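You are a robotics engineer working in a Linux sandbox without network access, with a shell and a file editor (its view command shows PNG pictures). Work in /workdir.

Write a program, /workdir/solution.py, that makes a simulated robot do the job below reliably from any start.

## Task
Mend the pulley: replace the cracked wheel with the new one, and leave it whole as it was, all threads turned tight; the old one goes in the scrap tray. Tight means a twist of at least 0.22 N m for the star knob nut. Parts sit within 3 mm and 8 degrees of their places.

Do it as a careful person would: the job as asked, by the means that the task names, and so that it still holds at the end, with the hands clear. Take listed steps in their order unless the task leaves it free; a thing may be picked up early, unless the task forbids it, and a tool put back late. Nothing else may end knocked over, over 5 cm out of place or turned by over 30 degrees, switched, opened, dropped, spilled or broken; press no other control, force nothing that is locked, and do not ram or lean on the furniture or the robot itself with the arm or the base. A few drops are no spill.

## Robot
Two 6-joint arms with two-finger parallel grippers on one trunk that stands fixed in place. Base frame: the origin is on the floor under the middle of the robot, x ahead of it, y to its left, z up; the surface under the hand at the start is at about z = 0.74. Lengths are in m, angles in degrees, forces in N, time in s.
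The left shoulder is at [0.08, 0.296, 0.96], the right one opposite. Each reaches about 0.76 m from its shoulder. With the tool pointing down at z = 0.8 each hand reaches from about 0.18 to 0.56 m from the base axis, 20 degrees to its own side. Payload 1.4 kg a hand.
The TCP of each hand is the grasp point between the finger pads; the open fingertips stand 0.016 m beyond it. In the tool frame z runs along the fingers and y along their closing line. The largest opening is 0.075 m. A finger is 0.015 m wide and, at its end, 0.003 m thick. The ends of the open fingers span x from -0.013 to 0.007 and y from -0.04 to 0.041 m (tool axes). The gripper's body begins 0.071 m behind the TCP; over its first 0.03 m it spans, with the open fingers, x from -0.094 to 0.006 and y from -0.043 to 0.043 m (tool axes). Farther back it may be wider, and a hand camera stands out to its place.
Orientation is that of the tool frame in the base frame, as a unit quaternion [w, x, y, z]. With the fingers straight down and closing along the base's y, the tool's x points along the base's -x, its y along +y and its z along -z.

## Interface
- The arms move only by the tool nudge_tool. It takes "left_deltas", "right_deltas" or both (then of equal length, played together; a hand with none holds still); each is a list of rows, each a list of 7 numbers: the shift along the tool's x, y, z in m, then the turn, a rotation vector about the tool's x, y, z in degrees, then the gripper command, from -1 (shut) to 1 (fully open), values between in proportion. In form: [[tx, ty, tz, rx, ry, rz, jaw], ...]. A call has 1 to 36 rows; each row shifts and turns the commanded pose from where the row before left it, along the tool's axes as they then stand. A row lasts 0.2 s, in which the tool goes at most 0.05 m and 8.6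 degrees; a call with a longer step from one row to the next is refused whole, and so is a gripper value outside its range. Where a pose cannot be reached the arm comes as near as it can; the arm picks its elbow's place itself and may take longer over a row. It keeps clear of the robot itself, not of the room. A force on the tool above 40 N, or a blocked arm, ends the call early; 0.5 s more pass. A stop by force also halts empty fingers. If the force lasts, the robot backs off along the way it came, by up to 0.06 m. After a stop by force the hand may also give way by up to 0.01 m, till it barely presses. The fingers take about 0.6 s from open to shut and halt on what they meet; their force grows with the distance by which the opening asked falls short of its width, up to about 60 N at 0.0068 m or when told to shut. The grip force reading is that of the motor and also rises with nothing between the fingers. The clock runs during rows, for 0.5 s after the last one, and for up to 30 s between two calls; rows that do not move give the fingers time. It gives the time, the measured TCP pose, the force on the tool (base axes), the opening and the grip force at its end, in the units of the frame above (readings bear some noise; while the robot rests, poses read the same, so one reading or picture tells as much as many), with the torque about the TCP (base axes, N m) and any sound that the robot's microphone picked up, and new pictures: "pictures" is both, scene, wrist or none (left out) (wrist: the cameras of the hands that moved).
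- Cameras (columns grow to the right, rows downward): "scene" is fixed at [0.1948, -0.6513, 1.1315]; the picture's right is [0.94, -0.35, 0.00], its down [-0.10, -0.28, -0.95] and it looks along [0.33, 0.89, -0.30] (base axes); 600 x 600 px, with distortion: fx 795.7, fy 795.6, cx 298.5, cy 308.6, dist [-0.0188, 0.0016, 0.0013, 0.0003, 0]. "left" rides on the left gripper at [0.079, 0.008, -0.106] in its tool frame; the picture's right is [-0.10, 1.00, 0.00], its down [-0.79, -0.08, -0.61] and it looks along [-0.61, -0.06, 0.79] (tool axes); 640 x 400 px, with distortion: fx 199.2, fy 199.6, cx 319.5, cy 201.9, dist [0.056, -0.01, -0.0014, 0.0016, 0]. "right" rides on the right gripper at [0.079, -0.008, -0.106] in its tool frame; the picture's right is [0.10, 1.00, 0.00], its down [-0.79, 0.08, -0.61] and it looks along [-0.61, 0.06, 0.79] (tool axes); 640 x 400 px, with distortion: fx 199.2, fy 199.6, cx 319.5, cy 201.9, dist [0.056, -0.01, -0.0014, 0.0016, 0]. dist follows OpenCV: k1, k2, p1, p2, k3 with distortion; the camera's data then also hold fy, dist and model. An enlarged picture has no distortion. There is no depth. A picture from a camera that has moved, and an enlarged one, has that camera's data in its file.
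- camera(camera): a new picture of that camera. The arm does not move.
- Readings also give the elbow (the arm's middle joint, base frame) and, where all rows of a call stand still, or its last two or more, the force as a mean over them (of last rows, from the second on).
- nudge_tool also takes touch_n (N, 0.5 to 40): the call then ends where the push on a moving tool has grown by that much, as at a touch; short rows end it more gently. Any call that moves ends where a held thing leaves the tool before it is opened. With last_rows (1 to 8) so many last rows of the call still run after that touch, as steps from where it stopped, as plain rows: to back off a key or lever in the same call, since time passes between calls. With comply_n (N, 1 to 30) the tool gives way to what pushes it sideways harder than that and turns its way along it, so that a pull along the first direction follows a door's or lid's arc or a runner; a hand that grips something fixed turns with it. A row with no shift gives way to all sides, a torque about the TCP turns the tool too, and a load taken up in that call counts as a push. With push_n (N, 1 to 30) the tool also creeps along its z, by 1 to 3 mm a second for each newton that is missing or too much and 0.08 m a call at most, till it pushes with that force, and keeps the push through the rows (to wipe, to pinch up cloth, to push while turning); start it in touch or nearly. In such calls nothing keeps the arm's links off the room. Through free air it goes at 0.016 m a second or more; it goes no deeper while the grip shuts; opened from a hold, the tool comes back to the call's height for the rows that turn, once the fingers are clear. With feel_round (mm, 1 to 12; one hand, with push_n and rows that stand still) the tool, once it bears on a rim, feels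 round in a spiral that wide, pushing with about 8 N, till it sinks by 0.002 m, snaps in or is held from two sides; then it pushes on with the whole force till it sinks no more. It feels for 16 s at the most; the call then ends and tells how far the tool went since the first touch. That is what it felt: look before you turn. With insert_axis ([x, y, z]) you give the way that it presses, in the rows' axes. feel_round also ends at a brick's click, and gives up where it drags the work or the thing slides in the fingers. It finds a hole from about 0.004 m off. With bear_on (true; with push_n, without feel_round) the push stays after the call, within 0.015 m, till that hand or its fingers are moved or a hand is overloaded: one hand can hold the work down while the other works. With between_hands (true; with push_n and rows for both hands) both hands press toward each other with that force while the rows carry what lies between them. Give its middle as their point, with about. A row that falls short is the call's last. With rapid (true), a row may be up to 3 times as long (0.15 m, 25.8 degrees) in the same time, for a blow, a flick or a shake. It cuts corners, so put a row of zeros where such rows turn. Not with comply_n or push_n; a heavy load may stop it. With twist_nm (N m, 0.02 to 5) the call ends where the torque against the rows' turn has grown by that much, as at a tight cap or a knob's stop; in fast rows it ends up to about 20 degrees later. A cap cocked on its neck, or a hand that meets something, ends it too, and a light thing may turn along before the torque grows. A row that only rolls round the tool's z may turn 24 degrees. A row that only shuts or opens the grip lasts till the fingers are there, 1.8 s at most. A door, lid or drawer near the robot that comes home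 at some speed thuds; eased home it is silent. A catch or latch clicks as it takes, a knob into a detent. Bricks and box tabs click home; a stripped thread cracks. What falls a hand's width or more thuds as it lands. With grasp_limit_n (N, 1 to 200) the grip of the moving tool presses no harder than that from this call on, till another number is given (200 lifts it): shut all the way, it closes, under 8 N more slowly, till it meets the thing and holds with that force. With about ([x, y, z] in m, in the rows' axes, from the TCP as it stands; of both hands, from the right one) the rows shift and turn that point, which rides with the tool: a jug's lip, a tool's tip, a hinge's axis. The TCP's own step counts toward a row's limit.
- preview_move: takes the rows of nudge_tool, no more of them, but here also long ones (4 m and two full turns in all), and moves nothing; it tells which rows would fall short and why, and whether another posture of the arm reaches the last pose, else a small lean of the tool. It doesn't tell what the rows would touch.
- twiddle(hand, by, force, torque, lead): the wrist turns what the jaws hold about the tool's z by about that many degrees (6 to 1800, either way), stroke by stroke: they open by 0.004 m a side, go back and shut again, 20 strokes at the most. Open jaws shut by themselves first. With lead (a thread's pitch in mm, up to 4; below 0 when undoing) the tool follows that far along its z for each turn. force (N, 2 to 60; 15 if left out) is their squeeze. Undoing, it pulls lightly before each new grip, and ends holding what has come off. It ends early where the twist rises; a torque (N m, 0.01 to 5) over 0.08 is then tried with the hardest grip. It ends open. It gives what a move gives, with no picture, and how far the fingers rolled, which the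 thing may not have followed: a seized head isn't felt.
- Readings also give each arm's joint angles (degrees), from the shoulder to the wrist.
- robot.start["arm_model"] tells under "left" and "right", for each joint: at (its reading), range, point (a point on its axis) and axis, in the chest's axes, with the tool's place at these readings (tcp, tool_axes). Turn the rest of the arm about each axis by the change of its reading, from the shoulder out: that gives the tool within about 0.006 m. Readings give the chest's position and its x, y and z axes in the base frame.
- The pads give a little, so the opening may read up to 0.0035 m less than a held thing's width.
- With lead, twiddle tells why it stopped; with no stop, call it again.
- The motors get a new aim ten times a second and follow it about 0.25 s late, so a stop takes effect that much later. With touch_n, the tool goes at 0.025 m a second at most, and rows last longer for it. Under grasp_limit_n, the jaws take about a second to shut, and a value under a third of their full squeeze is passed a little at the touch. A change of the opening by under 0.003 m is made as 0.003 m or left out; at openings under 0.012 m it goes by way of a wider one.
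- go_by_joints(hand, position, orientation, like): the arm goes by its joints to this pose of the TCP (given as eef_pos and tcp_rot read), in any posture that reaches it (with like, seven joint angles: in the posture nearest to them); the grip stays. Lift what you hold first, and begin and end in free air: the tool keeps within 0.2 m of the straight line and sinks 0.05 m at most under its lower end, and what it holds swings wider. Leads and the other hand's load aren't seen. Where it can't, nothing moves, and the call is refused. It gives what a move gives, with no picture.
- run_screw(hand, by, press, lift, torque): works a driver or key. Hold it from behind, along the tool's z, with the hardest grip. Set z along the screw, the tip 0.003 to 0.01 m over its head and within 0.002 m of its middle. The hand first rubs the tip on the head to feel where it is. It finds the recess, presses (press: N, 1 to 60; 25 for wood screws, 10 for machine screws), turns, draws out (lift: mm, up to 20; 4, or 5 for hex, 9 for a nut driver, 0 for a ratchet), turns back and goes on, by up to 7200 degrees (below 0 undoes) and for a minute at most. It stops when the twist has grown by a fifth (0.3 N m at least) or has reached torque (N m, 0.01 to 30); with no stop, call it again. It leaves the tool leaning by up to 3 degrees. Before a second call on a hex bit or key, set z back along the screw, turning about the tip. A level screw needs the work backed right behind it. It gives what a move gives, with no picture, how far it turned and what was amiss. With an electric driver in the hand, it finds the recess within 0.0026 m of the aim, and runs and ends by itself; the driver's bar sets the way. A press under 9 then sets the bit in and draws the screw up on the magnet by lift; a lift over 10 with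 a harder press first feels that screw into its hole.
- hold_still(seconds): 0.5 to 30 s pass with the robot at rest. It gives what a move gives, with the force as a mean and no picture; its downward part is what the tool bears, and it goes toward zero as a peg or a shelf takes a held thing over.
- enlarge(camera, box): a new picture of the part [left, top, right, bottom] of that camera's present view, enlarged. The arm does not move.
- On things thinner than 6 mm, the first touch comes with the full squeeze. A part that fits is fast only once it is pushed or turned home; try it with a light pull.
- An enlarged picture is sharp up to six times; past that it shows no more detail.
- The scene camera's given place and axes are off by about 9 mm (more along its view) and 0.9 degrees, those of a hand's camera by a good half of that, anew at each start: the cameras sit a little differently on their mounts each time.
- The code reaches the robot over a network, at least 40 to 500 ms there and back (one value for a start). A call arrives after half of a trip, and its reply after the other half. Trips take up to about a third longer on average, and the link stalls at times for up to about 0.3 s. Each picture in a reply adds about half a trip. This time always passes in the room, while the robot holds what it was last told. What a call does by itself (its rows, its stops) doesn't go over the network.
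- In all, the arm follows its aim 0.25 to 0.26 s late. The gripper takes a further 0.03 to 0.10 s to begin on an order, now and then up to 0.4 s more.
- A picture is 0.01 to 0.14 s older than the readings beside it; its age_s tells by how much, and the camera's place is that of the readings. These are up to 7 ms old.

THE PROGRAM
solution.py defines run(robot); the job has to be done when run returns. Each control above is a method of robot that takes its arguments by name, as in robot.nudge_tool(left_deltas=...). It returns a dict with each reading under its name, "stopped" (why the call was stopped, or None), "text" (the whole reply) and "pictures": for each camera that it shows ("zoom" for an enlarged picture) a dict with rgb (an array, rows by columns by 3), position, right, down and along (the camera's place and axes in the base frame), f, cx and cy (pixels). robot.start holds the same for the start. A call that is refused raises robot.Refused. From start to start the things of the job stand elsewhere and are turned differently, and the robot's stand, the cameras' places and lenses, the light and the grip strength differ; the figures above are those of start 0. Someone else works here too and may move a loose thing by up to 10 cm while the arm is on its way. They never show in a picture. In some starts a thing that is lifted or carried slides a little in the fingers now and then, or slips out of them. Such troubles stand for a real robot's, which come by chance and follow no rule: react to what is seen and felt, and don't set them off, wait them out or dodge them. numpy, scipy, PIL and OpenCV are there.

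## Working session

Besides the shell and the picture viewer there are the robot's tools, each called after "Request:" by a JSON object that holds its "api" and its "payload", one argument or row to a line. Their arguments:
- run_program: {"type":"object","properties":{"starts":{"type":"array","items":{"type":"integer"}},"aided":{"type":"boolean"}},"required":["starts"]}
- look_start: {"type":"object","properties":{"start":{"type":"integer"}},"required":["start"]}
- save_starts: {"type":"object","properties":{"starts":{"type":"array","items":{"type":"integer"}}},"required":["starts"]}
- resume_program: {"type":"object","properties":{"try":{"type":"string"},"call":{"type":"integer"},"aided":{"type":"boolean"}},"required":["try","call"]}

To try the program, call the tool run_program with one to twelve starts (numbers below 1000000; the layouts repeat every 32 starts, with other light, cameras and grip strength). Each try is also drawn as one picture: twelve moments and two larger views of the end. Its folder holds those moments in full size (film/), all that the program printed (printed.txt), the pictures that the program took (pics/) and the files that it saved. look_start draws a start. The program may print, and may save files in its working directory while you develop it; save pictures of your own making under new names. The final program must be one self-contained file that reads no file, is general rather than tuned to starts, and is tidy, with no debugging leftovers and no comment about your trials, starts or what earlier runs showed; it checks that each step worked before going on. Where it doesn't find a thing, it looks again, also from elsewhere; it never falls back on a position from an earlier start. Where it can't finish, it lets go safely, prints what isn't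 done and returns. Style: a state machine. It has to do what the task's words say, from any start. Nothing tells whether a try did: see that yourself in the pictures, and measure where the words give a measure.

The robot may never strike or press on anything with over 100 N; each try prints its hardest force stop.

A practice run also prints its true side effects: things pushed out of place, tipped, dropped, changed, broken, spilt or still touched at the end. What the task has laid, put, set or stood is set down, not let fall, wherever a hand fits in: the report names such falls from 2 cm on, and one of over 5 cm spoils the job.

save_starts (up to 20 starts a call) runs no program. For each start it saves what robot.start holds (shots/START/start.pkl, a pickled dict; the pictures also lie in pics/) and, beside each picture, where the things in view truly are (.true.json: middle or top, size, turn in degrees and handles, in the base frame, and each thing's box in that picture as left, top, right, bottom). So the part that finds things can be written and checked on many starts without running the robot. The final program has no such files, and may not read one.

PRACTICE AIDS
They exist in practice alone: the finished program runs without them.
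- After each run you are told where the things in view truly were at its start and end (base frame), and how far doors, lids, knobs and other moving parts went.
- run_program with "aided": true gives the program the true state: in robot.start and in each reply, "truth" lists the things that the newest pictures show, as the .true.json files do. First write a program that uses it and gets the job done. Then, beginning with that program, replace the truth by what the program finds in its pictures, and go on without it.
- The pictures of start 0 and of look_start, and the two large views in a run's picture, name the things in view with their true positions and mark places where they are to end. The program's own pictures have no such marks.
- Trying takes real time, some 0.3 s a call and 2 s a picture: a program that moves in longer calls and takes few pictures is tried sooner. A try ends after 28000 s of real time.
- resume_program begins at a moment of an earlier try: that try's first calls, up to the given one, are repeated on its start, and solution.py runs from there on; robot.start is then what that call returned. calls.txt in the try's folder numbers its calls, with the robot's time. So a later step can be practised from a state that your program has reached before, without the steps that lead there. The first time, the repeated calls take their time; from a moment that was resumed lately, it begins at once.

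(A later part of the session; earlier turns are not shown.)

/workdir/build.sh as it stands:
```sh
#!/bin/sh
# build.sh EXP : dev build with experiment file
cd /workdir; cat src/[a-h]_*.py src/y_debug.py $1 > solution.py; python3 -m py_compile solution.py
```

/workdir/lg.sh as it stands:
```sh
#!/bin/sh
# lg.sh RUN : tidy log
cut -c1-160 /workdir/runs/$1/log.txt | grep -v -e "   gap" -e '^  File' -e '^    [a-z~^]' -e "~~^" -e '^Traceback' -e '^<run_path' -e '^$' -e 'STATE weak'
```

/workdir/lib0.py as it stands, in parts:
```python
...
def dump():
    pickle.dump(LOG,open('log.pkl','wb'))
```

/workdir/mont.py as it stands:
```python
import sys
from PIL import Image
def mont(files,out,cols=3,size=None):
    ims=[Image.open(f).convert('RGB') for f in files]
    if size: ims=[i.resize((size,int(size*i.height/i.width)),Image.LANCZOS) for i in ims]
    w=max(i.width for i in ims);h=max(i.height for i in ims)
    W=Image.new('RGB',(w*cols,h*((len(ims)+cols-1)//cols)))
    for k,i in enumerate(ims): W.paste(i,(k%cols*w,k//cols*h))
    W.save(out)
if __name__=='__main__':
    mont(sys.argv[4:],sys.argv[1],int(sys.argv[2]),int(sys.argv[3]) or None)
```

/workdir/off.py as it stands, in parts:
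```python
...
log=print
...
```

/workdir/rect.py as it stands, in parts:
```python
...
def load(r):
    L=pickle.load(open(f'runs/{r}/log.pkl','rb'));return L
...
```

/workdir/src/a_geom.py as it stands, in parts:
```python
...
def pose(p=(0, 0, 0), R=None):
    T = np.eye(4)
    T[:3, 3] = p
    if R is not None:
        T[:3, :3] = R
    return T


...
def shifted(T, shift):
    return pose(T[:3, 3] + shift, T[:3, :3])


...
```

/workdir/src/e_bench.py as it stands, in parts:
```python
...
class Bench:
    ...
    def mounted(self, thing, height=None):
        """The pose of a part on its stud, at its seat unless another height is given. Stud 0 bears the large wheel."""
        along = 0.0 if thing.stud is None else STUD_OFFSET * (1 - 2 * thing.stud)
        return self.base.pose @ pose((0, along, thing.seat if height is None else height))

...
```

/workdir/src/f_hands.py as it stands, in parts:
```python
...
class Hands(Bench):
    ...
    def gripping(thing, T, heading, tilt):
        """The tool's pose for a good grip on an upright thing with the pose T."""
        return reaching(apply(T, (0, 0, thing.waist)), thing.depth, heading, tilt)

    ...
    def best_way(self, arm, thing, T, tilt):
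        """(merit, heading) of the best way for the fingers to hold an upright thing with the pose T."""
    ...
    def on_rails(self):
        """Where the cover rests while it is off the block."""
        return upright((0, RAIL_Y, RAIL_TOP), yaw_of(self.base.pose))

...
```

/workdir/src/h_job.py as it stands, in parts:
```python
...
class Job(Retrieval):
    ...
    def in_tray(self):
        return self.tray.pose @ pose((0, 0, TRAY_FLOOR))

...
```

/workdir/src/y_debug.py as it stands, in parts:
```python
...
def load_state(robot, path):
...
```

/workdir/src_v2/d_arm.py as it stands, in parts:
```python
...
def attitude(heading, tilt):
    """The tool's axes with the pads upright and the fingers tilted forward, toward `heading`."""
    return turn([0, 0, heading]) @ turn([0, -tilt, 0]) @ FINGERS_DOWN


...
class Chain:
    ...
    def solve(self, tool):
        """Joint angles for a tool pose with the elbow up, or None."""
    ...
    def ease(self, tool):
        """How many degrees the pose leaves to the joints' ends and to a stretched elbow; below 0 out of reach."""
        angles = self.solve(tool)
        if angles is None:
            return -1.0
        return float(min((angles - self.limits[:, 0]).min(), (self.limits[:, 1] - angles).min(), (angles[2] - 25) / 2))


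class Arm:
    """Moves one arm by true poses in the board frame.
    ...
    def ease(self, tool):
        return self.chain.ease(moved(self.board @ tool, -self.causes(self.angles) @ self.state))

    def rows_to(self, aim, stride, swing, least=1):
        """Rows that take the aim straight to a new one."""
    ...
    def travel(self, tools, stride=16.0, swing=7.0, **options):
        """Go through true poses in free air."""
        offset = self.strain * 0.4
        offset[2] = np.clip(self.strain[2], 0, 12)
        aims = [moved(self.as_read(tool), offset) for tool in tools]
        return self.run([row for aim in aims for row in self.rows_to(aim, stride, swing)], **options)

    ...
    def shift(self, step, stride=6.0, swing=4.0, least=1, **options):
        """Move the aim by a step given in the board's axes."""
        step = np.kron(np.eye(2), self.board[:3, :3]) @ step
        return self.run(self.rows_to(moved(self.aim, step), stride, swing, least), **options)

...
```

View /tmp/m.png

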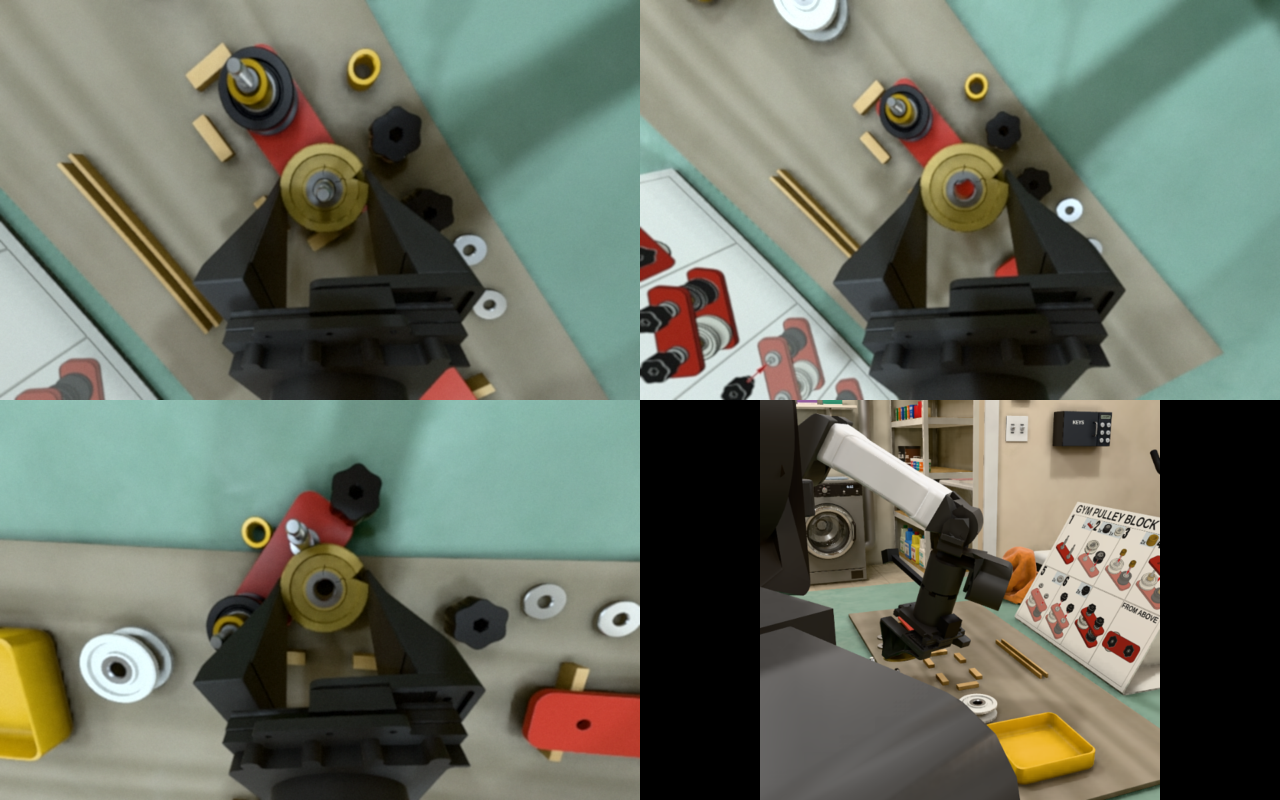

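```bash
cd /workdir && cat > t32.py <<'E'
exec(open('/workdir/off.py').read())
for s in (1,11,16,21,9,6):
    b=load_state(None,'/workdir/runs/026_start%d/'%s+[os.path.basename(f) for f in sorted(glob.glob('/workdir/runs/026_start%d/st*STRIP.pkl'%s))][-1]);a=b.left
    out=[]
    for T in (b.mounted(b.cover),b.mounted(b.cover,72),b.on_rails(),shifted(b.on_rails(),(0,0,45))):
        for tilt in (14,30):
            tool=b.gripping(b.cover,T,-90,tilt)
            out.append('%.0f/%s'%(a.ease(tool),max([d for d in range(-40,90,2) if a.ease(shifted(tool,(d,0,0)))>=0],default=None)))
    print(s,a.board[:2,3],a.state[:6],out)
    print('   tray',[round(b.best_way(a,b.old_wheel,b.in_tray(),t)[0],1) for t in (26,30,34,38)],[round(b.best_way(a,b.old_wheel,b.mounted(b.old_wheel),t)[0],1) for t in (26,30,34,38)])
E
python3 t32.py
cat > exp_prev.py <<'E'
def run(robot):
    a=Arm(robot,'left'); r=Arm(robot,'right')
    r.travel([pose((290,-300,930),attitude(0,0)),pose((160,-470,900),attitude(-55,0))],stride=28)
    P=np.array([450,230,800.]); a.travel([pose(P,attitude(-10,10))])
    texts={}
    for tilt in (-45,-35,-25,-15,-5,30,45,60):
        line=''
        for h in range(-110,111,20):
            aim=a.aim.copy(); T=pose(P,attitude(h-10,tilt)); rows=a.rows_to(T,20,8); a.aim=aim
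            t=robot.preview_move(left_deltas=rows); texts[tilt,h]=({k:v for k,v in t.items() if k!='pictures'},a.ease(T),a.chain.solve(T))
    pickle.dump(texts,open('prev.pkl','wb'))
    a.travel([pose((450,230,900),attitude(-10,10))])
    a.travel([pose((680,230,900),attitude(-10,0))]); log(a.reply['text'][:900],a.reply['stopped'],a.strain)
    a.shift([-60,0,0,0,0,0]); log(a.reply['text'][:500],a.reply['stopped'],a.strain,a.tool[:3,3])
E
./build.sh exp_prev.py
```

```text
1 [566.29 164.1 ] [-0.34 -0.39 -0.01  2.62 -1.5  -0.79] ['12/22', '17/36', '10/16', '15/30', '14/28', '7/10', '11/20', '2/2']
   tray [-0.7, -0.7, -0.7, -0.8] [9.2, 9.2, 9.2, 9.2]
11 [536.18 218.09] [ 0.73 -0.21 -0.25 -1.62  1.76  2.14] ['10/16', '11/18', '7/10', '9/12', '-1/-4', '-1/None', '-1/-12', '-1/None']
   tray [-0.7, -0.7, 3.8, np.float64(8.6)] [8.1, 8.2, 8.2, 8.1]
16 [542.33 220.8 ] [-0.21 -0.64  0.17 -0.39  0.14  0.31] ['12/20', '13/24', '9/14', '11/20', '1/0', '-1/-30', '-1/-6', '-1/None']
   tray [-0.7, -0.7, 3.7, np.float64(8.4)] [9.2, 9.2, 9.2, 9.2]
21 [544.21 166.19] [ 0.59 -0.38  0.07  0.99  1.17 -4.34] ['11/18', '17/36', '8/12', '15/30', '10/16', '1/0', '7/8', '-1/-10']
   tray [-0.7, -0.7, -0.7, -0.2] [9.2, 9.2, 9.2, 9.2]
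9 [507.64  49.19] [ 0.14 -0.24  0.11  2.9   0.89  2.2 ] ['17/40', '24/66', '15/34', '22/60', '27/88', '19/82', '27/82', '19/74']
   tray [-0.7, -0.7, -0.7, -0.7] [9.4, 9.4, 9.4, 9.4]
6 [525.67 102.35] [-0.24 -0.26  0.15  4.04 -1.08  1.49] ['23/64', '28/84', '21/58', '26/78', '22/88', '14/80', '22/86', '14/72']
   tray [-0.7, -0.7, -0.7, 0.7] [9.4, np.float64(9.4), 9.4, 9.4]
```

Request:
{"api": "run_program", "payload": {
  "starts": [0],
  "aided": true
}}

```text
start 0: the program ran to its end; ended at 43 s after 101 calls; force stops 0; side effects: none; picture: runs/027_start0/film.png
truly, at the start (base frame, m): small black wheel middle [0.505, 0.134, 0.768], turned -90.0 degrees; new wheel middle [0.485, 0.005, 0.759], turned -90.0 degrees; pulley block cover middle [0.505, 0.17, 0.793], turned -90.0 degrees; thick washer middle [0.505, 0.206, 0.798], turned -90.0 degrees; brass spacer middle [0.505, 0.134, 0.784], turned -90.0 degrees; thick washer middle [0.505, 0.134, 0.798], turned -90.0 degrees; star knob nut middle [0.505, 0.206, 0.81], turned -90.0 degrees; star knob nut middle [0.505, 0.134, 0.81], turned -90.0 degrees; cracked wheel middle [0.505, 0.206, 0.768], turned -90.0 degrees; scrap top [0.515, -0.12, 0.753], turned -90.0 degrees; pulley block base middle [0.505, 0.17, 0.778], turned -90.0 degrees; pulley project board middle [0.55, 0.17, 0.749], turned -90.0 degrees; scrap tray middle [0.515, -0.12, 0.761], turned -90.0 degrees
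truly, at the end (base frame, m): small black wheel middle [0.505, 0.134, 0.768], turned -90.0 degrees; new wheel middle [0.485, 0.005, 0.759], turned -90.0 degrees; pulley block cover middle [0.505, 0.17, 0.793], turned -90.0 degrees; thick washer middle [0.505, 0.206, 0.798], turned -90.0 degrees; thick washer middle [0.505, 0.134, 0.798], turned -90.0 degrees; star knob nut middle [0.505, 0.206, 0.81], turned -90.0 degrees; star knob nut middle [0.505, 0.134, 0.81], turned -90.0 degrees; cracked wheel middle [0.505, 0.206, 0.768], turned -90.0 degrees; scrap top [0.515, -0.12, 0.753], turned -90.0 degrees; pulley block base middle [0.505, 0.17, 0.778], turned -90.0 degrees; pulley project board middle [0.55, 0.17, 0.749], turned -90.0 degrees; pulley block leaflet middle [0.839, 0.199, 0.873], turned -92.0 degrees; scrap tray middle [0.515, -0.12, 0.761], turned -90.0 degrees
```

```bash
cd /workdir && cut -c1-420 runs/027_start0/log.txt | grep -v -e "^left_" -e "^right_" -e "^chest" | head -14; python3 - <<'E'
import pickle,collections
t=pickle.load(open('/workdir/runs/027_start0/prev.pkl','rb'))
print(list(t.values())[40][0])
c=collections.Counter(v[0]['text'][:60] for v in t.values());print(c.most_common(3))
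ok=c.most_common(1)[0][0]
for tilt in (-45,-35,-25,-15,-5,30,45,60):
    print('%4d'%tilt,' '.join('%3.0f%s'%(t[tilt,h][1],' ' if 'short' not in t[tilt,h][0]['text'] else '*') for h in range(-110,111,20)))
for k in ((-45,10),(-35,-70),(60,110)): print(t[k][0]['text'][:600])
E
```

```text
time: 39.4
left hand out of reach, approached as far as the arm can: row 6 (row 6: joint 4 at its end (1 is at the shoulder); short by 0.004 m and 0.0 degrees)
left joints allow a turn about the tool's z of: [120.0, -120.0]
time: 42.7
{'stopped': None, 'text': 'every row is in reach', 'every row is in reach': '', 'truth': [{'name': 'small black wheel', 'centre': [0.505, 0.134, 0.768], 'size': [0.046, 0.045, 0.02], 'yaw': -90.0, 'tilt': 0, 'foot_top_z': [0.758, 0.778]}, {'name': 'new wheel', 'centre': [0.485, 0.005, 0.759], 'size': [0.058, 0.057, 0.02], 'yaw': -90.0, 'tilt': 0, 'foot_top_z': [0.749, 0.769]}, {'name': 'pulley block cover', 'centre': [0.505, 0.17, 0.793], 'size': [0.14, 0.048, 0.005], 'yaw': -90.0, 'tilt': 0, 'foot_top_z': [0.791, 0.796]}, {'name': 'thick washer', 'centre': [0.505, 0.206, 0.798], 'size': [0.026, 0.025, 0.004], 'yaw': -90.0, 'tilt': 0, 'foot_top_z': [0.796, 0.8]}, {'name': 'brass spacer', 'centre': [0.505, 0.134, 0.784], 'size': [0.022, 0.021, 0.012], 'yaw': -90.0, 'tilt': 0, 'foot_top_z': [0.778, 0.79]}, {'name': 'thick washer', 'centre': [0.505, 0.134, 0.798], 'size': [0.026, 0.025, 0.004], 'yaw': -90.0, 'tilt': 0, 'foot_top_z': [0.796, 0.8]}, {'name': 'star knob nut', 'centre': [0.505, 0.206, 0.81], 'size': [0.036, 0.036, 0.021], 'yaw': -90.0, 'tilt': 0, 'foot_top_z': [0.8, 0.821]}, {'name': 'star knob nut', 'centre': [0.505, 0.134, 0.81], 'size': [0.036, 0.036, 0.021], 'yaw': -90.0, 'tilt': 0, 'foot_top_z': [0.8, 0.821]}, {'name': 'cracked wheel', 'centre':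 [0.505, 0.206, 0.768], 'size': [0.058, 0.057, 0.02], 'yaw': -90.0, 'tilt': 0, 'foot_top_z': [0.758, 0.778]}, {'name': 'scrap', 'top': [0.515, -0.12, 0.753], 'size': [0.104, 0.104], 'yaw': -90.0}, {'name': 'pulley block base', 'centre': [0.505, 0.17, 0.778], 'size': [0.14, 0.048, 0.057], 'yaw': -90.0, 'tilt': 0, 'foot_top_z': [0.749, 0.806]}, {'name': 'pulley project board', 'centre': [0.55, 0.17, 0.749], 'size': [0.78, 0.32, 0.019], 'yaw': -90.0, 'tilt': 0, 'foot_top_z': [0.74, 0.759]}, {'name': 'scrap tray', 'centre': [0.515, -0.12, 0.761], 'size': [0.11, 0.11, 0.025], 'yaw': -90.0, 'tilt': 0, 'foot_top_z': [0.749, 0.774]}, {'name': 'pulley block leaflet', 'centre': [0.839, 0.199, 0.873], 'size': [0.42, 0.193, 0.265], 'yaw': -92.0, 'tilt': 0, 'foot_top_z': [0.74, 1.005]}]}
[('every row is in reach', 78), ('left hand would fall short: row 8, 9, 10 (row 8: joint 4 at ', 2), ('left hand would fall short: row 5, 6, 7, 8 (row 5: joint 4 a', 2)]
 -45  31   28    1   -1*  -1*  -1*  -1*  -1*  -1*   2   28   31 
 -35  27   31   13   -1*  -1*  -1*  -1*  -1*  -1*  13   31   27 
 -25  24   33   23    9   -1   -1*  -1*  -1    9   23   33   24 
 -15  20   35   28   22   15   11   11   15   22   29   35   20 
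  -5  16   36   32   29   26   25   25   26   29   32   36   16 
  30  -1   21   40   44   47   48   48   47   44   40   20   -1 
  45  -1*  11   39   49   42   37   37   42   49   38   11   -1*
  60  -1*  -1   28   36   31   25   25   31   35   28   -1   -1*
left hand would fall short: row 5, 6, 7 (row 5: joint 4 at its end (1 is at the shoulder); short by 0.001 m and 8.0 degrees; no clear posture reaches the last pose from here; it does with the tool turned by [0.0, -30.0, 0.0] degrees about the base axes)
every row is in reach
left hand would fall short: row 14, 15 (row 14: joint 6 at its end (1 is at the shoulder); short by 0.001 m and 8.0 degrees; no clear posture reaches the last pose from here; it does with the tool turned by [-19.0, -14.0, -18.0] degrees about the base axes)
```

```bash
cd /workdir && cut -c1-260 runs/027_start0/log.txt | grep -v -e "^right" -e "^chest" -e ft_ -e gap -e grip -e elbow | head -16; grep -h -o "None \[.*" runs/027_start0/log.txt; ./lg.sh 026_start19 | grep -A48 "REBUILD the washer 1 is not" | grep -v -e STATE | cut -c1-140 | grep -v -e "candidate.* 0\.[0-4][0-9] 0\." | head -40
```

```text
time: 39.4
left hand out of reach, approached as far as the arm can: row 6 (row 6: joint 4 at its end (1 is at the shoulder); short by 0.004 m and 0.0 degrees)
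left joints allow a turn about the tool's z of: [120.0, -120.0]
time: 42.7
None [138.66   2.48   1.5    1.     7.26   0.04]
None [142.06  -2.22  13.     0.85   5.54  -0.09] [478.45 233.95 891.3 ]
!!TROUBLE REBUILD the washer 1 is not where it should be
== RECOVER
   on stud? 0.15 174 [-2.39 36.34 45.75] TRUE [56. 18.  2.] t180
      candidate washer 1 7 0.50 0.25 118 [-74.68  56.78   6.73] [-0.29  0.02  0.96]
      candidate washer 1 1 0.57 0.38 150 [60.84 37.55 12.93] [ 0.92  0.39 -0.01]
      candidate washer 1 3 0.53 0.38 146 [60.73 37.72 12.88] [ 0.9   0.43 -0.01]
      candidate washer 1 8 0.54 0.37 166 [62.64 37.75 12.96] [ 1.   0.1 -0. ]
      candidate washer 1 8 0.51 0.37 146 [38.98 25.22 40.98] [ 1.   -0.06 -0.01]
      candidate washer 1 3 0.52 0.34 128 [36.36 28.33 41.55] [ 0.8   0.61 -0.  ]
      candidate washer 1 4 0.54 0.35 138 [-72.39  58.44  10.82] [-0.52  0.1   0.85]
      candidate washer 1 3 0.51 0.33 146 [-73.77  59.72   6.32] [-0.18 -0.21  0.96]
      candidate washer 1 4 0.52 0.32 164 [ 97.11 -20.78  13.01] [ 0.66 -0.75 -0.01]
      candidate washer 1 2 0.51 0.32 162 [ 96.9  -19.99  13.11] [ 0.74 -0.67 -0.01]
      candidate washer 1 11 0.85 0.62 94 [55.69 17.57  1.97] [-0.   -0.01  1.  ]
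      candidate washer 1 3 0.59 0.43 122 [45.74 15.77 19.56] [ 0.99 -0.13 -0.01]
      candidate washer 1 9 0.53 0.42 144 [45.81 15.87 19.6 ] [-0.99  0.13  0.01]
      candidate washer 1 3 0.81 0.60 180 [55.45 17.66  2.01] [-0.01 -0.01  1.  ]
   found washer 1 0.81 [55.5  17.67  2.  ] [ 0. -0.  1.] TRUE [56. 18.  2.] t180
   sight washer 1 0.75 59 [55.39 18.38  0.  ] lean 0.0 TRUE [56. 18.  2.] t180
```

```bash
cd /workdir && ./lg.sh 026_start16 | grep -A50 "DROP washer" | grep -v -e STATE | cut -c1-140 | head -24; ls runs/026_start16/spot*.pkl | wc -l; grep STATE runs/026_start16/log.txt | sed -n '5,18p' | cut -d' ' -f2 | tr '\n' ' '; python3 mont.py /tmp/m.png 1 1280 $(ls runs/026_start19/o0*trouble.png | tail -1)
```

```text
   DROP washer 1 row 3 of 12
!!TROUBLE STRIP the washer 1 slipped out of the fingers
== RECOVER
      candidate washer 1 1 0.41 0.29 164 [-27.68  64.99  59.56] [ 0.99 -0.14  0.  ]
      candidate washer 1 3 0.38 0.29 196 [-27.59  64.96  59.55] [-0.99  0.15 -0.  ]
      candidate washer 1 5 0.42 0.29 164 [-27.8   64.84  59.57] [ 0.97 -0.25 -0.01]
      candidate washer 1 7 0.52 0.37 130 [-74.39  39.66   5.82] [-0.28 -0.1   0.95]
      candidate washer 1 8 0.49 0.34 164 [-82.31  45.19  13.03] [ 0.56 -0.83  0.01]
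      candidate washer 1 6 0.48 0.34 164 [-82.31  45.19  13.05] [ 0.57 -0.82  0.01]
      candidate washer 1 4 0.43 0.29 164 [18.29 89.22 13.01] [0.67 0.74 0.  ]
      candidate washer 1 1 0.41 0.29 158 [20.93 86.17 13.03] [ 0.98  0.21 -0.01]
      candidate washer 1 7 0.41 0.28 154 [20.74 84.73 13.06] [ 1.    0.   -0.02]
      candidate washer 1 2 0.48 0.39 194 [-18.3   62.51  48.67] [ 0.02 -0.01  1.  ]
      candidate washer 1 9 0.55 0.38 162 [-21.75  64.26  59.65] [0.58 0.81 0.03]
      candidate washer 1 6 0.49 0.37 164 [-21.68  64.14  59.69] [0.6  0.8  0.03]
      candidate washer 1 3 0.54 0.41 96 [-6.33 83.75 19.59] [0.67 0.74 0.  ]
      candidate washer 1 10 0.57 0.40 122 [-2.2  90.01 12.97] [ 0.41  0.91 -0.01]
      candidate washer 1 1 0.51 0.39 94 [-3.97 86.89 12.94] [ 0.72  0.69 -0.  ]
      candidate washer 1 2 0.45 0.28 164 [-25.05 152.7   13.04] [0.31 0.95 0.  ]
      candidate washer 1 1 0.44 0.28 164 [-25.18 152.45  13.03] [ 0.24  0.97 -0.  ]
      candidate washer 1 7 0.39 0.26 164 [-26.28 152.07  12.93] [0.52 0.85 0.  ]
      candidate washer 1 1 0.53 0.36 194 [-18.53  62.88  48.43] [ 0.04 -0.02  1.  ]
      candidate washer 1 6 0.41 0.31 196 [-22.95  64.29  59.69] [-0.98  0.2   0.  ]
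      candidate washer 1 2 0.40 0.30 196 [-23.06  64.33  59.71] [-0.98  0.18  0.  ]
26
st003_trouble.pkl st005_RECOVER.pkl spot3.pkl spot4.pkl spot5.pkl spot6.pkl st006_KNOBS_OFF.pkl st007_STRIP.pkl st008_trouble.pkl st010_RECOVER.pkl spot7.pkl spot8.pkl spot9.pkl spot10.pkl 
```

View /tmp/m.png

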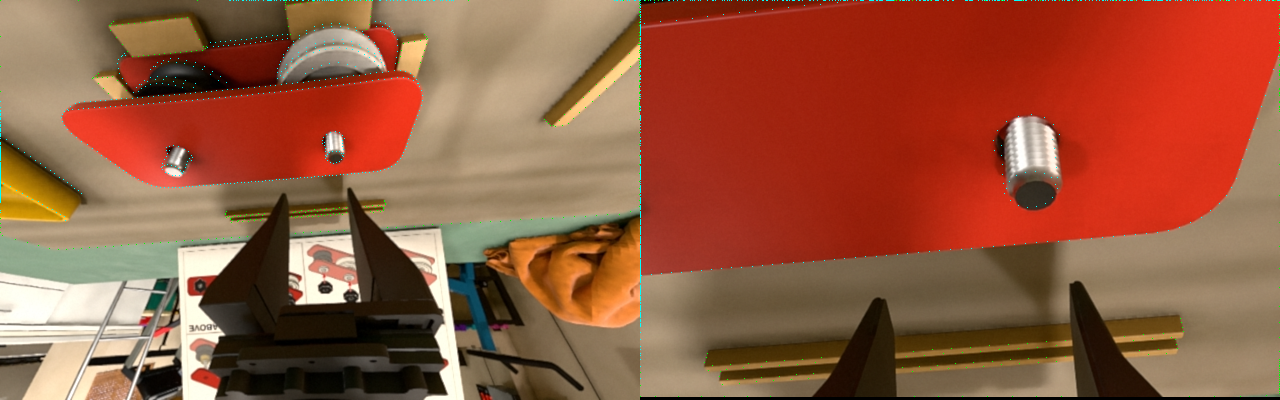

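```bash
cd /workdir && wc -l src/*.py && cat build.sh
```

```text
   174 src/a_geom.py
   166 src/b_model.py
   252 src/c_vision.py
   299 src/d_arm.py
   210 src/e_bench.py
   331 src/f_hands.py
   134 src/g_knobs.py
   255 src/g_more.py
   229 src/h_job.py
   144 src/y_debug.py
  2194 total
#!/bin/sh
# build.sh EXP : dev build with experiment file
cd /workdir; cat src/[a-h]_*.py src/y_debug.py $1 > solution.py; python3 -m py_compile solution.py
```

```bash
cd /workdir && cat src/a_geom.py src/b_model.py
```

```text
import collections
import enum
import itertools
import math

import cv2
import numpy as np
from scipy.spatial import ConvexHull
from scipy.spatial.transform import Rotation

# ----------------------------------------------------------------------------------------------
# Rigid poses (4 x 4 matrices; millimetres and degrees throughout)
# ----------------------------------------------------------------------------------------------

UP = np.array([0.0, 0.0, 1.0])


def turn(rotvec):
    return Rotation.from_rotvec(np.radians(rotvec)).as_matrix()


def rotvec(R):
    return np.degrees(Rotation.from_matrix(R).as_rotvec())


def pose(p=(0, 0, 0), R=None):
    T = np.eye(4)
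    T[:3, 3] = p
    if R is not None:
        T[:3, :3] = R
    return T


def upright(p, yaw=0.0):
    return pose(p, turn([0, 0, yaw]))


def inverse(T):
    return pose(-T[:3, :3].T @ T[:3, 3], T[:3, :3].T)


def apply(T, points):
    return np.asarray(points, float) @ T[:3, :3].T + T[:3, 3]


def moved(T, step):
    """T shifted by step[:3] and turned about its own origin by step[3:], in the outer axes."""
    return pose(T[:3, 3] + step[:3], turn(step[3:]) @ T[:3, :3])


def shifted(T, shift):
    return pose(T[:3, 3] + shift, T[:3, :3])


def difference(A, B):
    """The step that moves B to A."""
    return np.r_[A[:3, 3] - B[:3, 3], rotvec(A[:3, :3] @ B[:3, :3].T)]


def between(A, B, share):
    return moved(A, difference(B, A) * share)


def unit(v):
    v = np.asarray(v, float)
    return v / np.maximum(np.linalg.norm(v, axis=-1, keepdims=True), 1e-12)


def norm(v):
    return float(np.linalg.norm(v))


def wrap(angle, period=360.0):
    return (angle + period / 2) % period - period / 2


def yaw_of(T):
    return math.degrees(math.atan2(T[1, 0] - T[0, 1], T[0, 0] + T[1, 1]))


def lean_of(T):
    return math.degrees(math.acos(np.clip(T[2, 2], -1, 1)))


# ----------------------------------------------------------------------------------------------
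# Shapes: every thing is a stack of slabs, each an outline drawn up between two heights
# ----------------------------------------------------------------------------------------------

def circle(radius, lobes=0, depth=0.0):
    a = np.linspace(0, 2 * np.pi, 72, endpoint=False)
    r = radius - depth * (1 - np.cos(lobes * a)) / 2
    return np.c_[r * np.cos(a), r * np.sin(a)]


def oblong(x, y, size_x, size_y, corner):
    points = []
    for k, (sx, sy) in enumerate([(1, 1), (-1, 1), (-1, -1), (1, -1)]):
        a = np.radians(np.linspace(0, 90, 7 if corner > 2 else 2) + 90 * k)
        points.append(np.c_[x + sx * (size_x / 2 - corner) + corner * np.cos(a),
                            y + sy * (size_y / 2 - corner) + corner * np.sin(a)])
    return np.vstack(points)


def hull_planes(points):
    return np.unique(np.round(ConvexHull(points).equations, 6), axis=0)


class Slab:
    """`hole` marks an inner outline, of which only the rim is looked for. Holes and hollow slabs hide nothing."""

    def __init__(self, outline, low, high, colour, bevel=0.0, hole=False, spacing=2.0, seen=True, hollow=False):
        self.low, self.high, self.colour, self.bevel = low, high, colour, bevel
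        self.hole, self.seen, self.corners = hole, seen, outline
        sides = np.roll(outline, -1, 0) - outline
        lengths = np.linalg.norm(sides, axis=1)
        self.corner_normals = unit(np.c_[sides[:, 1], -sides[:, 0]])
        ends = np.cumsum(lengths)
        at = (np.arange(max(16, int(ends[-1] / spacing))) + 0.5)
        at *= ends[-1] / len(at)
        k = np.searchsorted(ends, at)
        self.points = outline[k] + sides[k] * (1 - (ends[k] - at) / lengths[k])[:, None]
        self.normals = self.corner_normals[k]
        coarse = outline[::3] if len(outline) > 40 else outline
        self.vertices = np.vstack([np.c_[coarse, np.full(len(coarse), z)] for z in (low, high)])
        self.planes = None if hole or hollow else hull_planes(self.vertices)

    def distance(self, points):
        """How far points lie outside the outline, seen from above."""
        return (points[:, :2] @ self.corner_normals.T - (self.corners * self.corner_normals).sum(1)).max(1)

    def edges(self, eye):
        """Points on the edges facing `eye`: places, directions, outward ways, and which are outlines."""
        found = []
        flat = np.c_[self.normals, np.zeros(len(self.normals))]
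        along = np.cross(UP, flat)
        side_seen = ((eye[:2] - self.points) * self.normals).sum(1) > 0
        for z, sign in ((self.high, 1), (self.low, -1)):
            face_seen = (eye[2] - z) * sign > 0
            at = np.c_[self.points, np.full(len(self.points), z)]
            across = unit(np.cross(along, at - eye))
            middle = unit(flat + sign * UP)
            if self.hole:
                if face_seen:
                    across *= np.sign((across * flat).sum(1))[:, None]
                    found.append((at, along, across, np.zeros(len(at), bool)))
                continue
            across *= np.sign((across * (flat if face_seen else middle)).sum(1))[:, None]
            rim = side_seen != face_seen
            at = at + self.bevel * (np.where(rim[:, None], across, middle) - flat - sign * UP)
            keep = side_seen | face_seen
            found.append((at[keep], along[keep], across[keep], rim[keep]))
        if not self.hole and self.high - self.low > 3:
            front = ((eye[:2] - self.corners) * self.corner_normals).sum(1) > 0
            heights = np.arange(self.low + 1.5, self.high - 1.0, 2.0)
            for k in np.nonzero(front != np.roll(front, 1))[0]:
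                at = np.c_[np.tile(self.corners[k], (len(heights), 1)), heights]
                across = unit(np.cross(UP, at - eye))
                across *= np.sign(across[:, :2] @ (self.corner_normals[k] + self.corner_normals[k - 1]))[:, None]
                found.append((at, np.tile(UP, (len(at), 1)), across, np.ones(len(at), bool)))
        if not found:
            return np.zeros((0, 3)), np.zeros((0, 3)), np.zeros((0, 3)), np.zeros(0, bool)
        return tuple(np.concatenate(part) for part in zip(*found))


def hidden(planes, eye, points, margin):
    """Which of the sight lines from `eye` to `points` pass through the convex solid `planes`."""
    start = planes[:, :3] @ eye + planes[:, 3] - margin
    rays = points - eye
    rate = rays @ planes[:, :3].T
    with np.errstate(divide="ignore", invalid="ignore"):
        cross = -start / rate
    enter = np.where(rate < 0, cross, -np.inf).max(1)
    leave = np.where(rate >= 0, cross, np.inf).min(1)
    return (enter < leave) & (leave > 0) & (enter < 1 - (2.5 * abs(margin) + 0.8) / np.linalg.norm(rays, axis=1))


# ----------------------------------------------------------------------------------------------
# The things of the job. The board frame has its origin on the board, under the block's middle.
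# ----------------------------------------------------------------------------------------------

BOARD_HEIGHT, TABLE = 749.0, -9.0
BOARD_X, BOARD_Y = (-115.0, 205.0), (-390.0, 390.0)
STUD_OFFSET, STUD_TOP = 36.0, 57.0
WHEEL_SEAT, SPACER_SEAT, COVER_SEAT, WASHER_SEAT, KNOB_SEAT = 9.0, 29.5, 42.0, 47.0, 51.0
RAIL_Y, RAIL_TOP = 220.0, 10.0
TRAY_FLOOR = 4.0


def batten(x, y, size_x, size_y, height, spacing=2.5):
    return Slab(oblong(x, y, size_x, size_y, 0.01), 0.0, height, "wood", spacing=spacing)


def board_slabs():
    slabs = [Slab(oblong(sum(BOARD_X) / 2, 0, BOARD_X[1] - BOARD_X[0] - 0.6, 780, 0.01), -9, 0, "board", spacing=12)]
    for sign in (1, -1):
        slabs += [batten(30.4, sign * 37.5, 10.9, 34.7, 6.6), batten(-30.4, sign * 37.5, 10.9, 34.7, 6.6),
                  batten(0, sign * 76.4, 35.6, 10.9, 6.6), batten(135.1 + sign * 6, 0, 3.5, 179.7, 7.3, 7),
                  batten(0, RAIL_Y + sign * 40, 79.7, 7.5, 9.4, 3.5)]
    return slabs


def base_slabs():
    slabs = [Slab(oblong(0, 0, 48, 140, 12), 0, 4.8, "red", 0.3, spacing=2.5)]
    for y in (STUD_OFFSET, -STUD_OFFSET):
        slabs += [Slab(circle(11) + [0, y], 4.8, 9, "steel", 0.3), Slab(circle(6) + [0, y], 9, 41.5, "steel", seen=False),
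                  Slab(circle(3.9) + [0, y], 41.5, STUD_TOP, "steel", 1.2)]
    return slabs


def ring(radius, height, colour, spacing=2.0):
    return Slab(circle(radius), height, height, colour, hole=True, spacing=spacing)


def wheel_slabs(radius, colour):
    return [Slab(circle(radius - 1), 0, 1, colour, spacing=3.5), Slab(circle(radius), 1, 4, colour, spacing=3.5),
            Slab(circle(radius - 6), 4, 16, colour, seen=False), Slab(circle(radius), 16, 19, colour, spacing=3.5),
            Slab(circle(radius - 1.4), 19, 19.6, colour, seen=False), ring(7.7, 20, "bore"), ring(12.2, 20, "steel"),
            ring(radius * 0.8, 20, "bore", 3.5), ring(radius - 1, 20, colour, 2.5)]


def spacer_slabs():
    return [Slab(circle(6.7), 11, 11, "bore", hole=True), Slab(circle(11), 0, 12, "brass", 0.5, spacing=1.5)]


def cover_slabs():
    holes = [Slab(circle(5) + [0, y], 4.8, 4.8, "steel", hole=True) for y in (STUD_OFFSET, -STUD_OFFSET)]
    return holes + [Slab(oblong(0, 0, 48, 140, 12), 0.1, 4.8, "red", 0.3)]


def washer_slabs():
    return [Slab(circle(5.1), 3.8, 3.8, "steel", hole=True), Slab(circle(13), 0, 4, "steel", 0.3, spacing=1.5)]


def knob_slabs():
    return [ring(4.2, 0, "bore", 1.5), Slab(circle(10), 0, 7.9, "black", 0.3, spacing=1.5),
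            Slab(circle(17.85, 6, 2.35), 7.9, 21, "black", 0.6, spacing=1.5)]


def tray_slabs():
    walls = [Slab(oblong(53.5 * x, 53.5 * y, 110 - 107 * abs(x), 110 - 107 * abs(y), 0.01), 0, 25, "yellow", seen=False)
             for x, y in ((1, 0), (-1, 0), (0, 1), (0, -1))]
    return walls + [Slab(oblong(0, 0, 110, 110, 12), 0, TRAY_FLOOR, "yellow", seen=False),
                    Slab(oblong(0, 0, 109.4, 109.4, 12), 0, 25, "yellow", 0.5, spacing=4, hollow=True)]


class Thing:
    """A rigid thing, with its origin in the middle of its underside."""

    def __init__(self, name, slabs, stud=None, seat=0.0, width=0.0, waist=0.0, depth=0.0, period=0.0):
        self.name, self.slabs = name, slabs
        self.stud, self.seat = stud, seat       # where it belongs on the block: on which stud, and how high
        self.width, self.waist = width, waist   # how wide it is between the fingers, and at what height
        self.depth = depth                      # how far below its waist the fingertips reach in a good grip
        self.period = period                    # the turn after which it looks the same; 0 if it is round
        self.height = max(slab.high for slab in slabs)
        self.radius = max(np.linalg.norm(slab.corners, axis=1).max() for slab in slabs)
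        self.solids = [slab for slab in slabs if slab.planes is not None and slab.colour != "board"]
        self.vertices = np.vstack([slab.vertices for slab in self.solids])
        self.pose = None                        # in the board frame, as last known
        self.grip = None                        # in the tool frame, while a hand holds it
        self.lost = False                       # whether it has to be looked for

    @property
    def known(self):
        return self.pose is not None and not self.lost

    @property
    def place(self):
        return self.pose[:3, 3].copy()

    @property
    def middle(self):
        return apply(self.pose, (0, 0, self.waist))

    @property
    def top(self):
        return apply(self.pose, self.vertices)[:, 2].max()

    def lying(self, point, R):
        """Its pose with the axes R, its middle over a point and its lowest part at that point's height."""
        return pose(np.r_[point[:2] - R[:2, 2] * self.waist, point[2] - (self.vertices @ R[2]).min()], R)


# A finger's cross-sections in the tool frame: z, front x, back x, thickness.
FINGER = [(16.0, -5.9, 3.55, 2.03), (14.5, -8.6, 5.0, 2.44), (-11.8, -30.1, 4.7, 7.3),
          (-30.0, -41.2, 4.5, 15.0), (-71.0, -80.0, 5.0, 36.0)]


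def finger_rings(gap, side):
    inner = gap / 2 + 0.3
    return np.array([[[front, side * inner, z], [back, side * inner, z],
                      [back, side * (inner + thick), z], [front, side * (inner + thick), z]]
                     for z, front, back, thick in FINGER])


def hand_solids(gap):
    """The gripper as convex solids in the tool frame."""
    solids = [hull_planes([[x, y, z] for x in (-94, 12) for y in (-75, 75) for z in (-64, -200)])]
    for side in (1, -1):
        rings = finger_rings(gap, side)
        solids += [hull_planes(np.vstack(rings[a:b])) for a, b in ((0, 3), (2, 4), (3, 5))]
    return solids


def finger_outline(gap, eye):
    """Points on the outline of both fingers' lower parts as seen from `eye`, all in the tool frame."""
    found, solids = [], []
    for side in (1, -1):
        rings = finger_rings(gap, side)
        for a, b, count in zip(rings, rings[1:], (3, 16, 8)):
            middle = (a.mean(0) + b.mean(0)) / 2
            solids.append(hull_planes(np.vstack([a, b])))
            normals = unit(np.cross(np.roll(a, -1, 0) - a, b - a))
            normals *= np.sign(((a - middle) * normals).sum(1))[:, None]
            front = ((eye - a) * normals).sum(1) > 0
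            lines = [(a[k], b[k], count) for k in range(4) if front[k] != front[k - 1]]
            if a[0, 2] == FINGER[0][0]:
                lines += [(a[k], a[(k + 1) % 4], 5) for k in range(4) if front[k]]
            for p, q, n in lines:
                at = p + (q - p) * ((np.arange(n) + 0.5) / n)[:, None]
                out = unit(np.cross(q - p, at - eye))
                out *= np.sign(((at - middle) * out).sum(1))[:, None]
                found.append((at, np.tile(unit(q - p), (n, 1)), out))
    at, along, out = (np.concatenate(part) for part in zip(*found))
    free = ~np.any([hidden(planes, eye, at + 0.7 * out, 0.0) for planes in solids], axis=0)
    return at[free], along[free], out[free]


def hand_points(gap):
    """Points on the side of the gripper and its camera that faces the work, in the tool frame."""
    points = [[x, y, -71] for x in np.linspace(-94, 6, 7) for y in np.linspace(-43, 43, 6)]
    points += [[x, y, -101] for x in np.linspace(-94, 20, 6) for y in (-65, 65)]
    points += [[x, y, z] for x, z in ((45, -100), (68, -88), (88, -98), (104, -112), (112, -130)) for y in (-30, 0, 30)]
    for side in (1, -1):
        rings = finger_rings(gap, side)
        for a, b in zip(rings, rings[1:]):
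            for share in (0, 0.33, 0.66):
                ring = a + (b - a) * share
                points += [*ring, (ring[0] + ring[1]) / 2, (ring[2] + ring[3]) / 2]
    return np.array(points, float)
```

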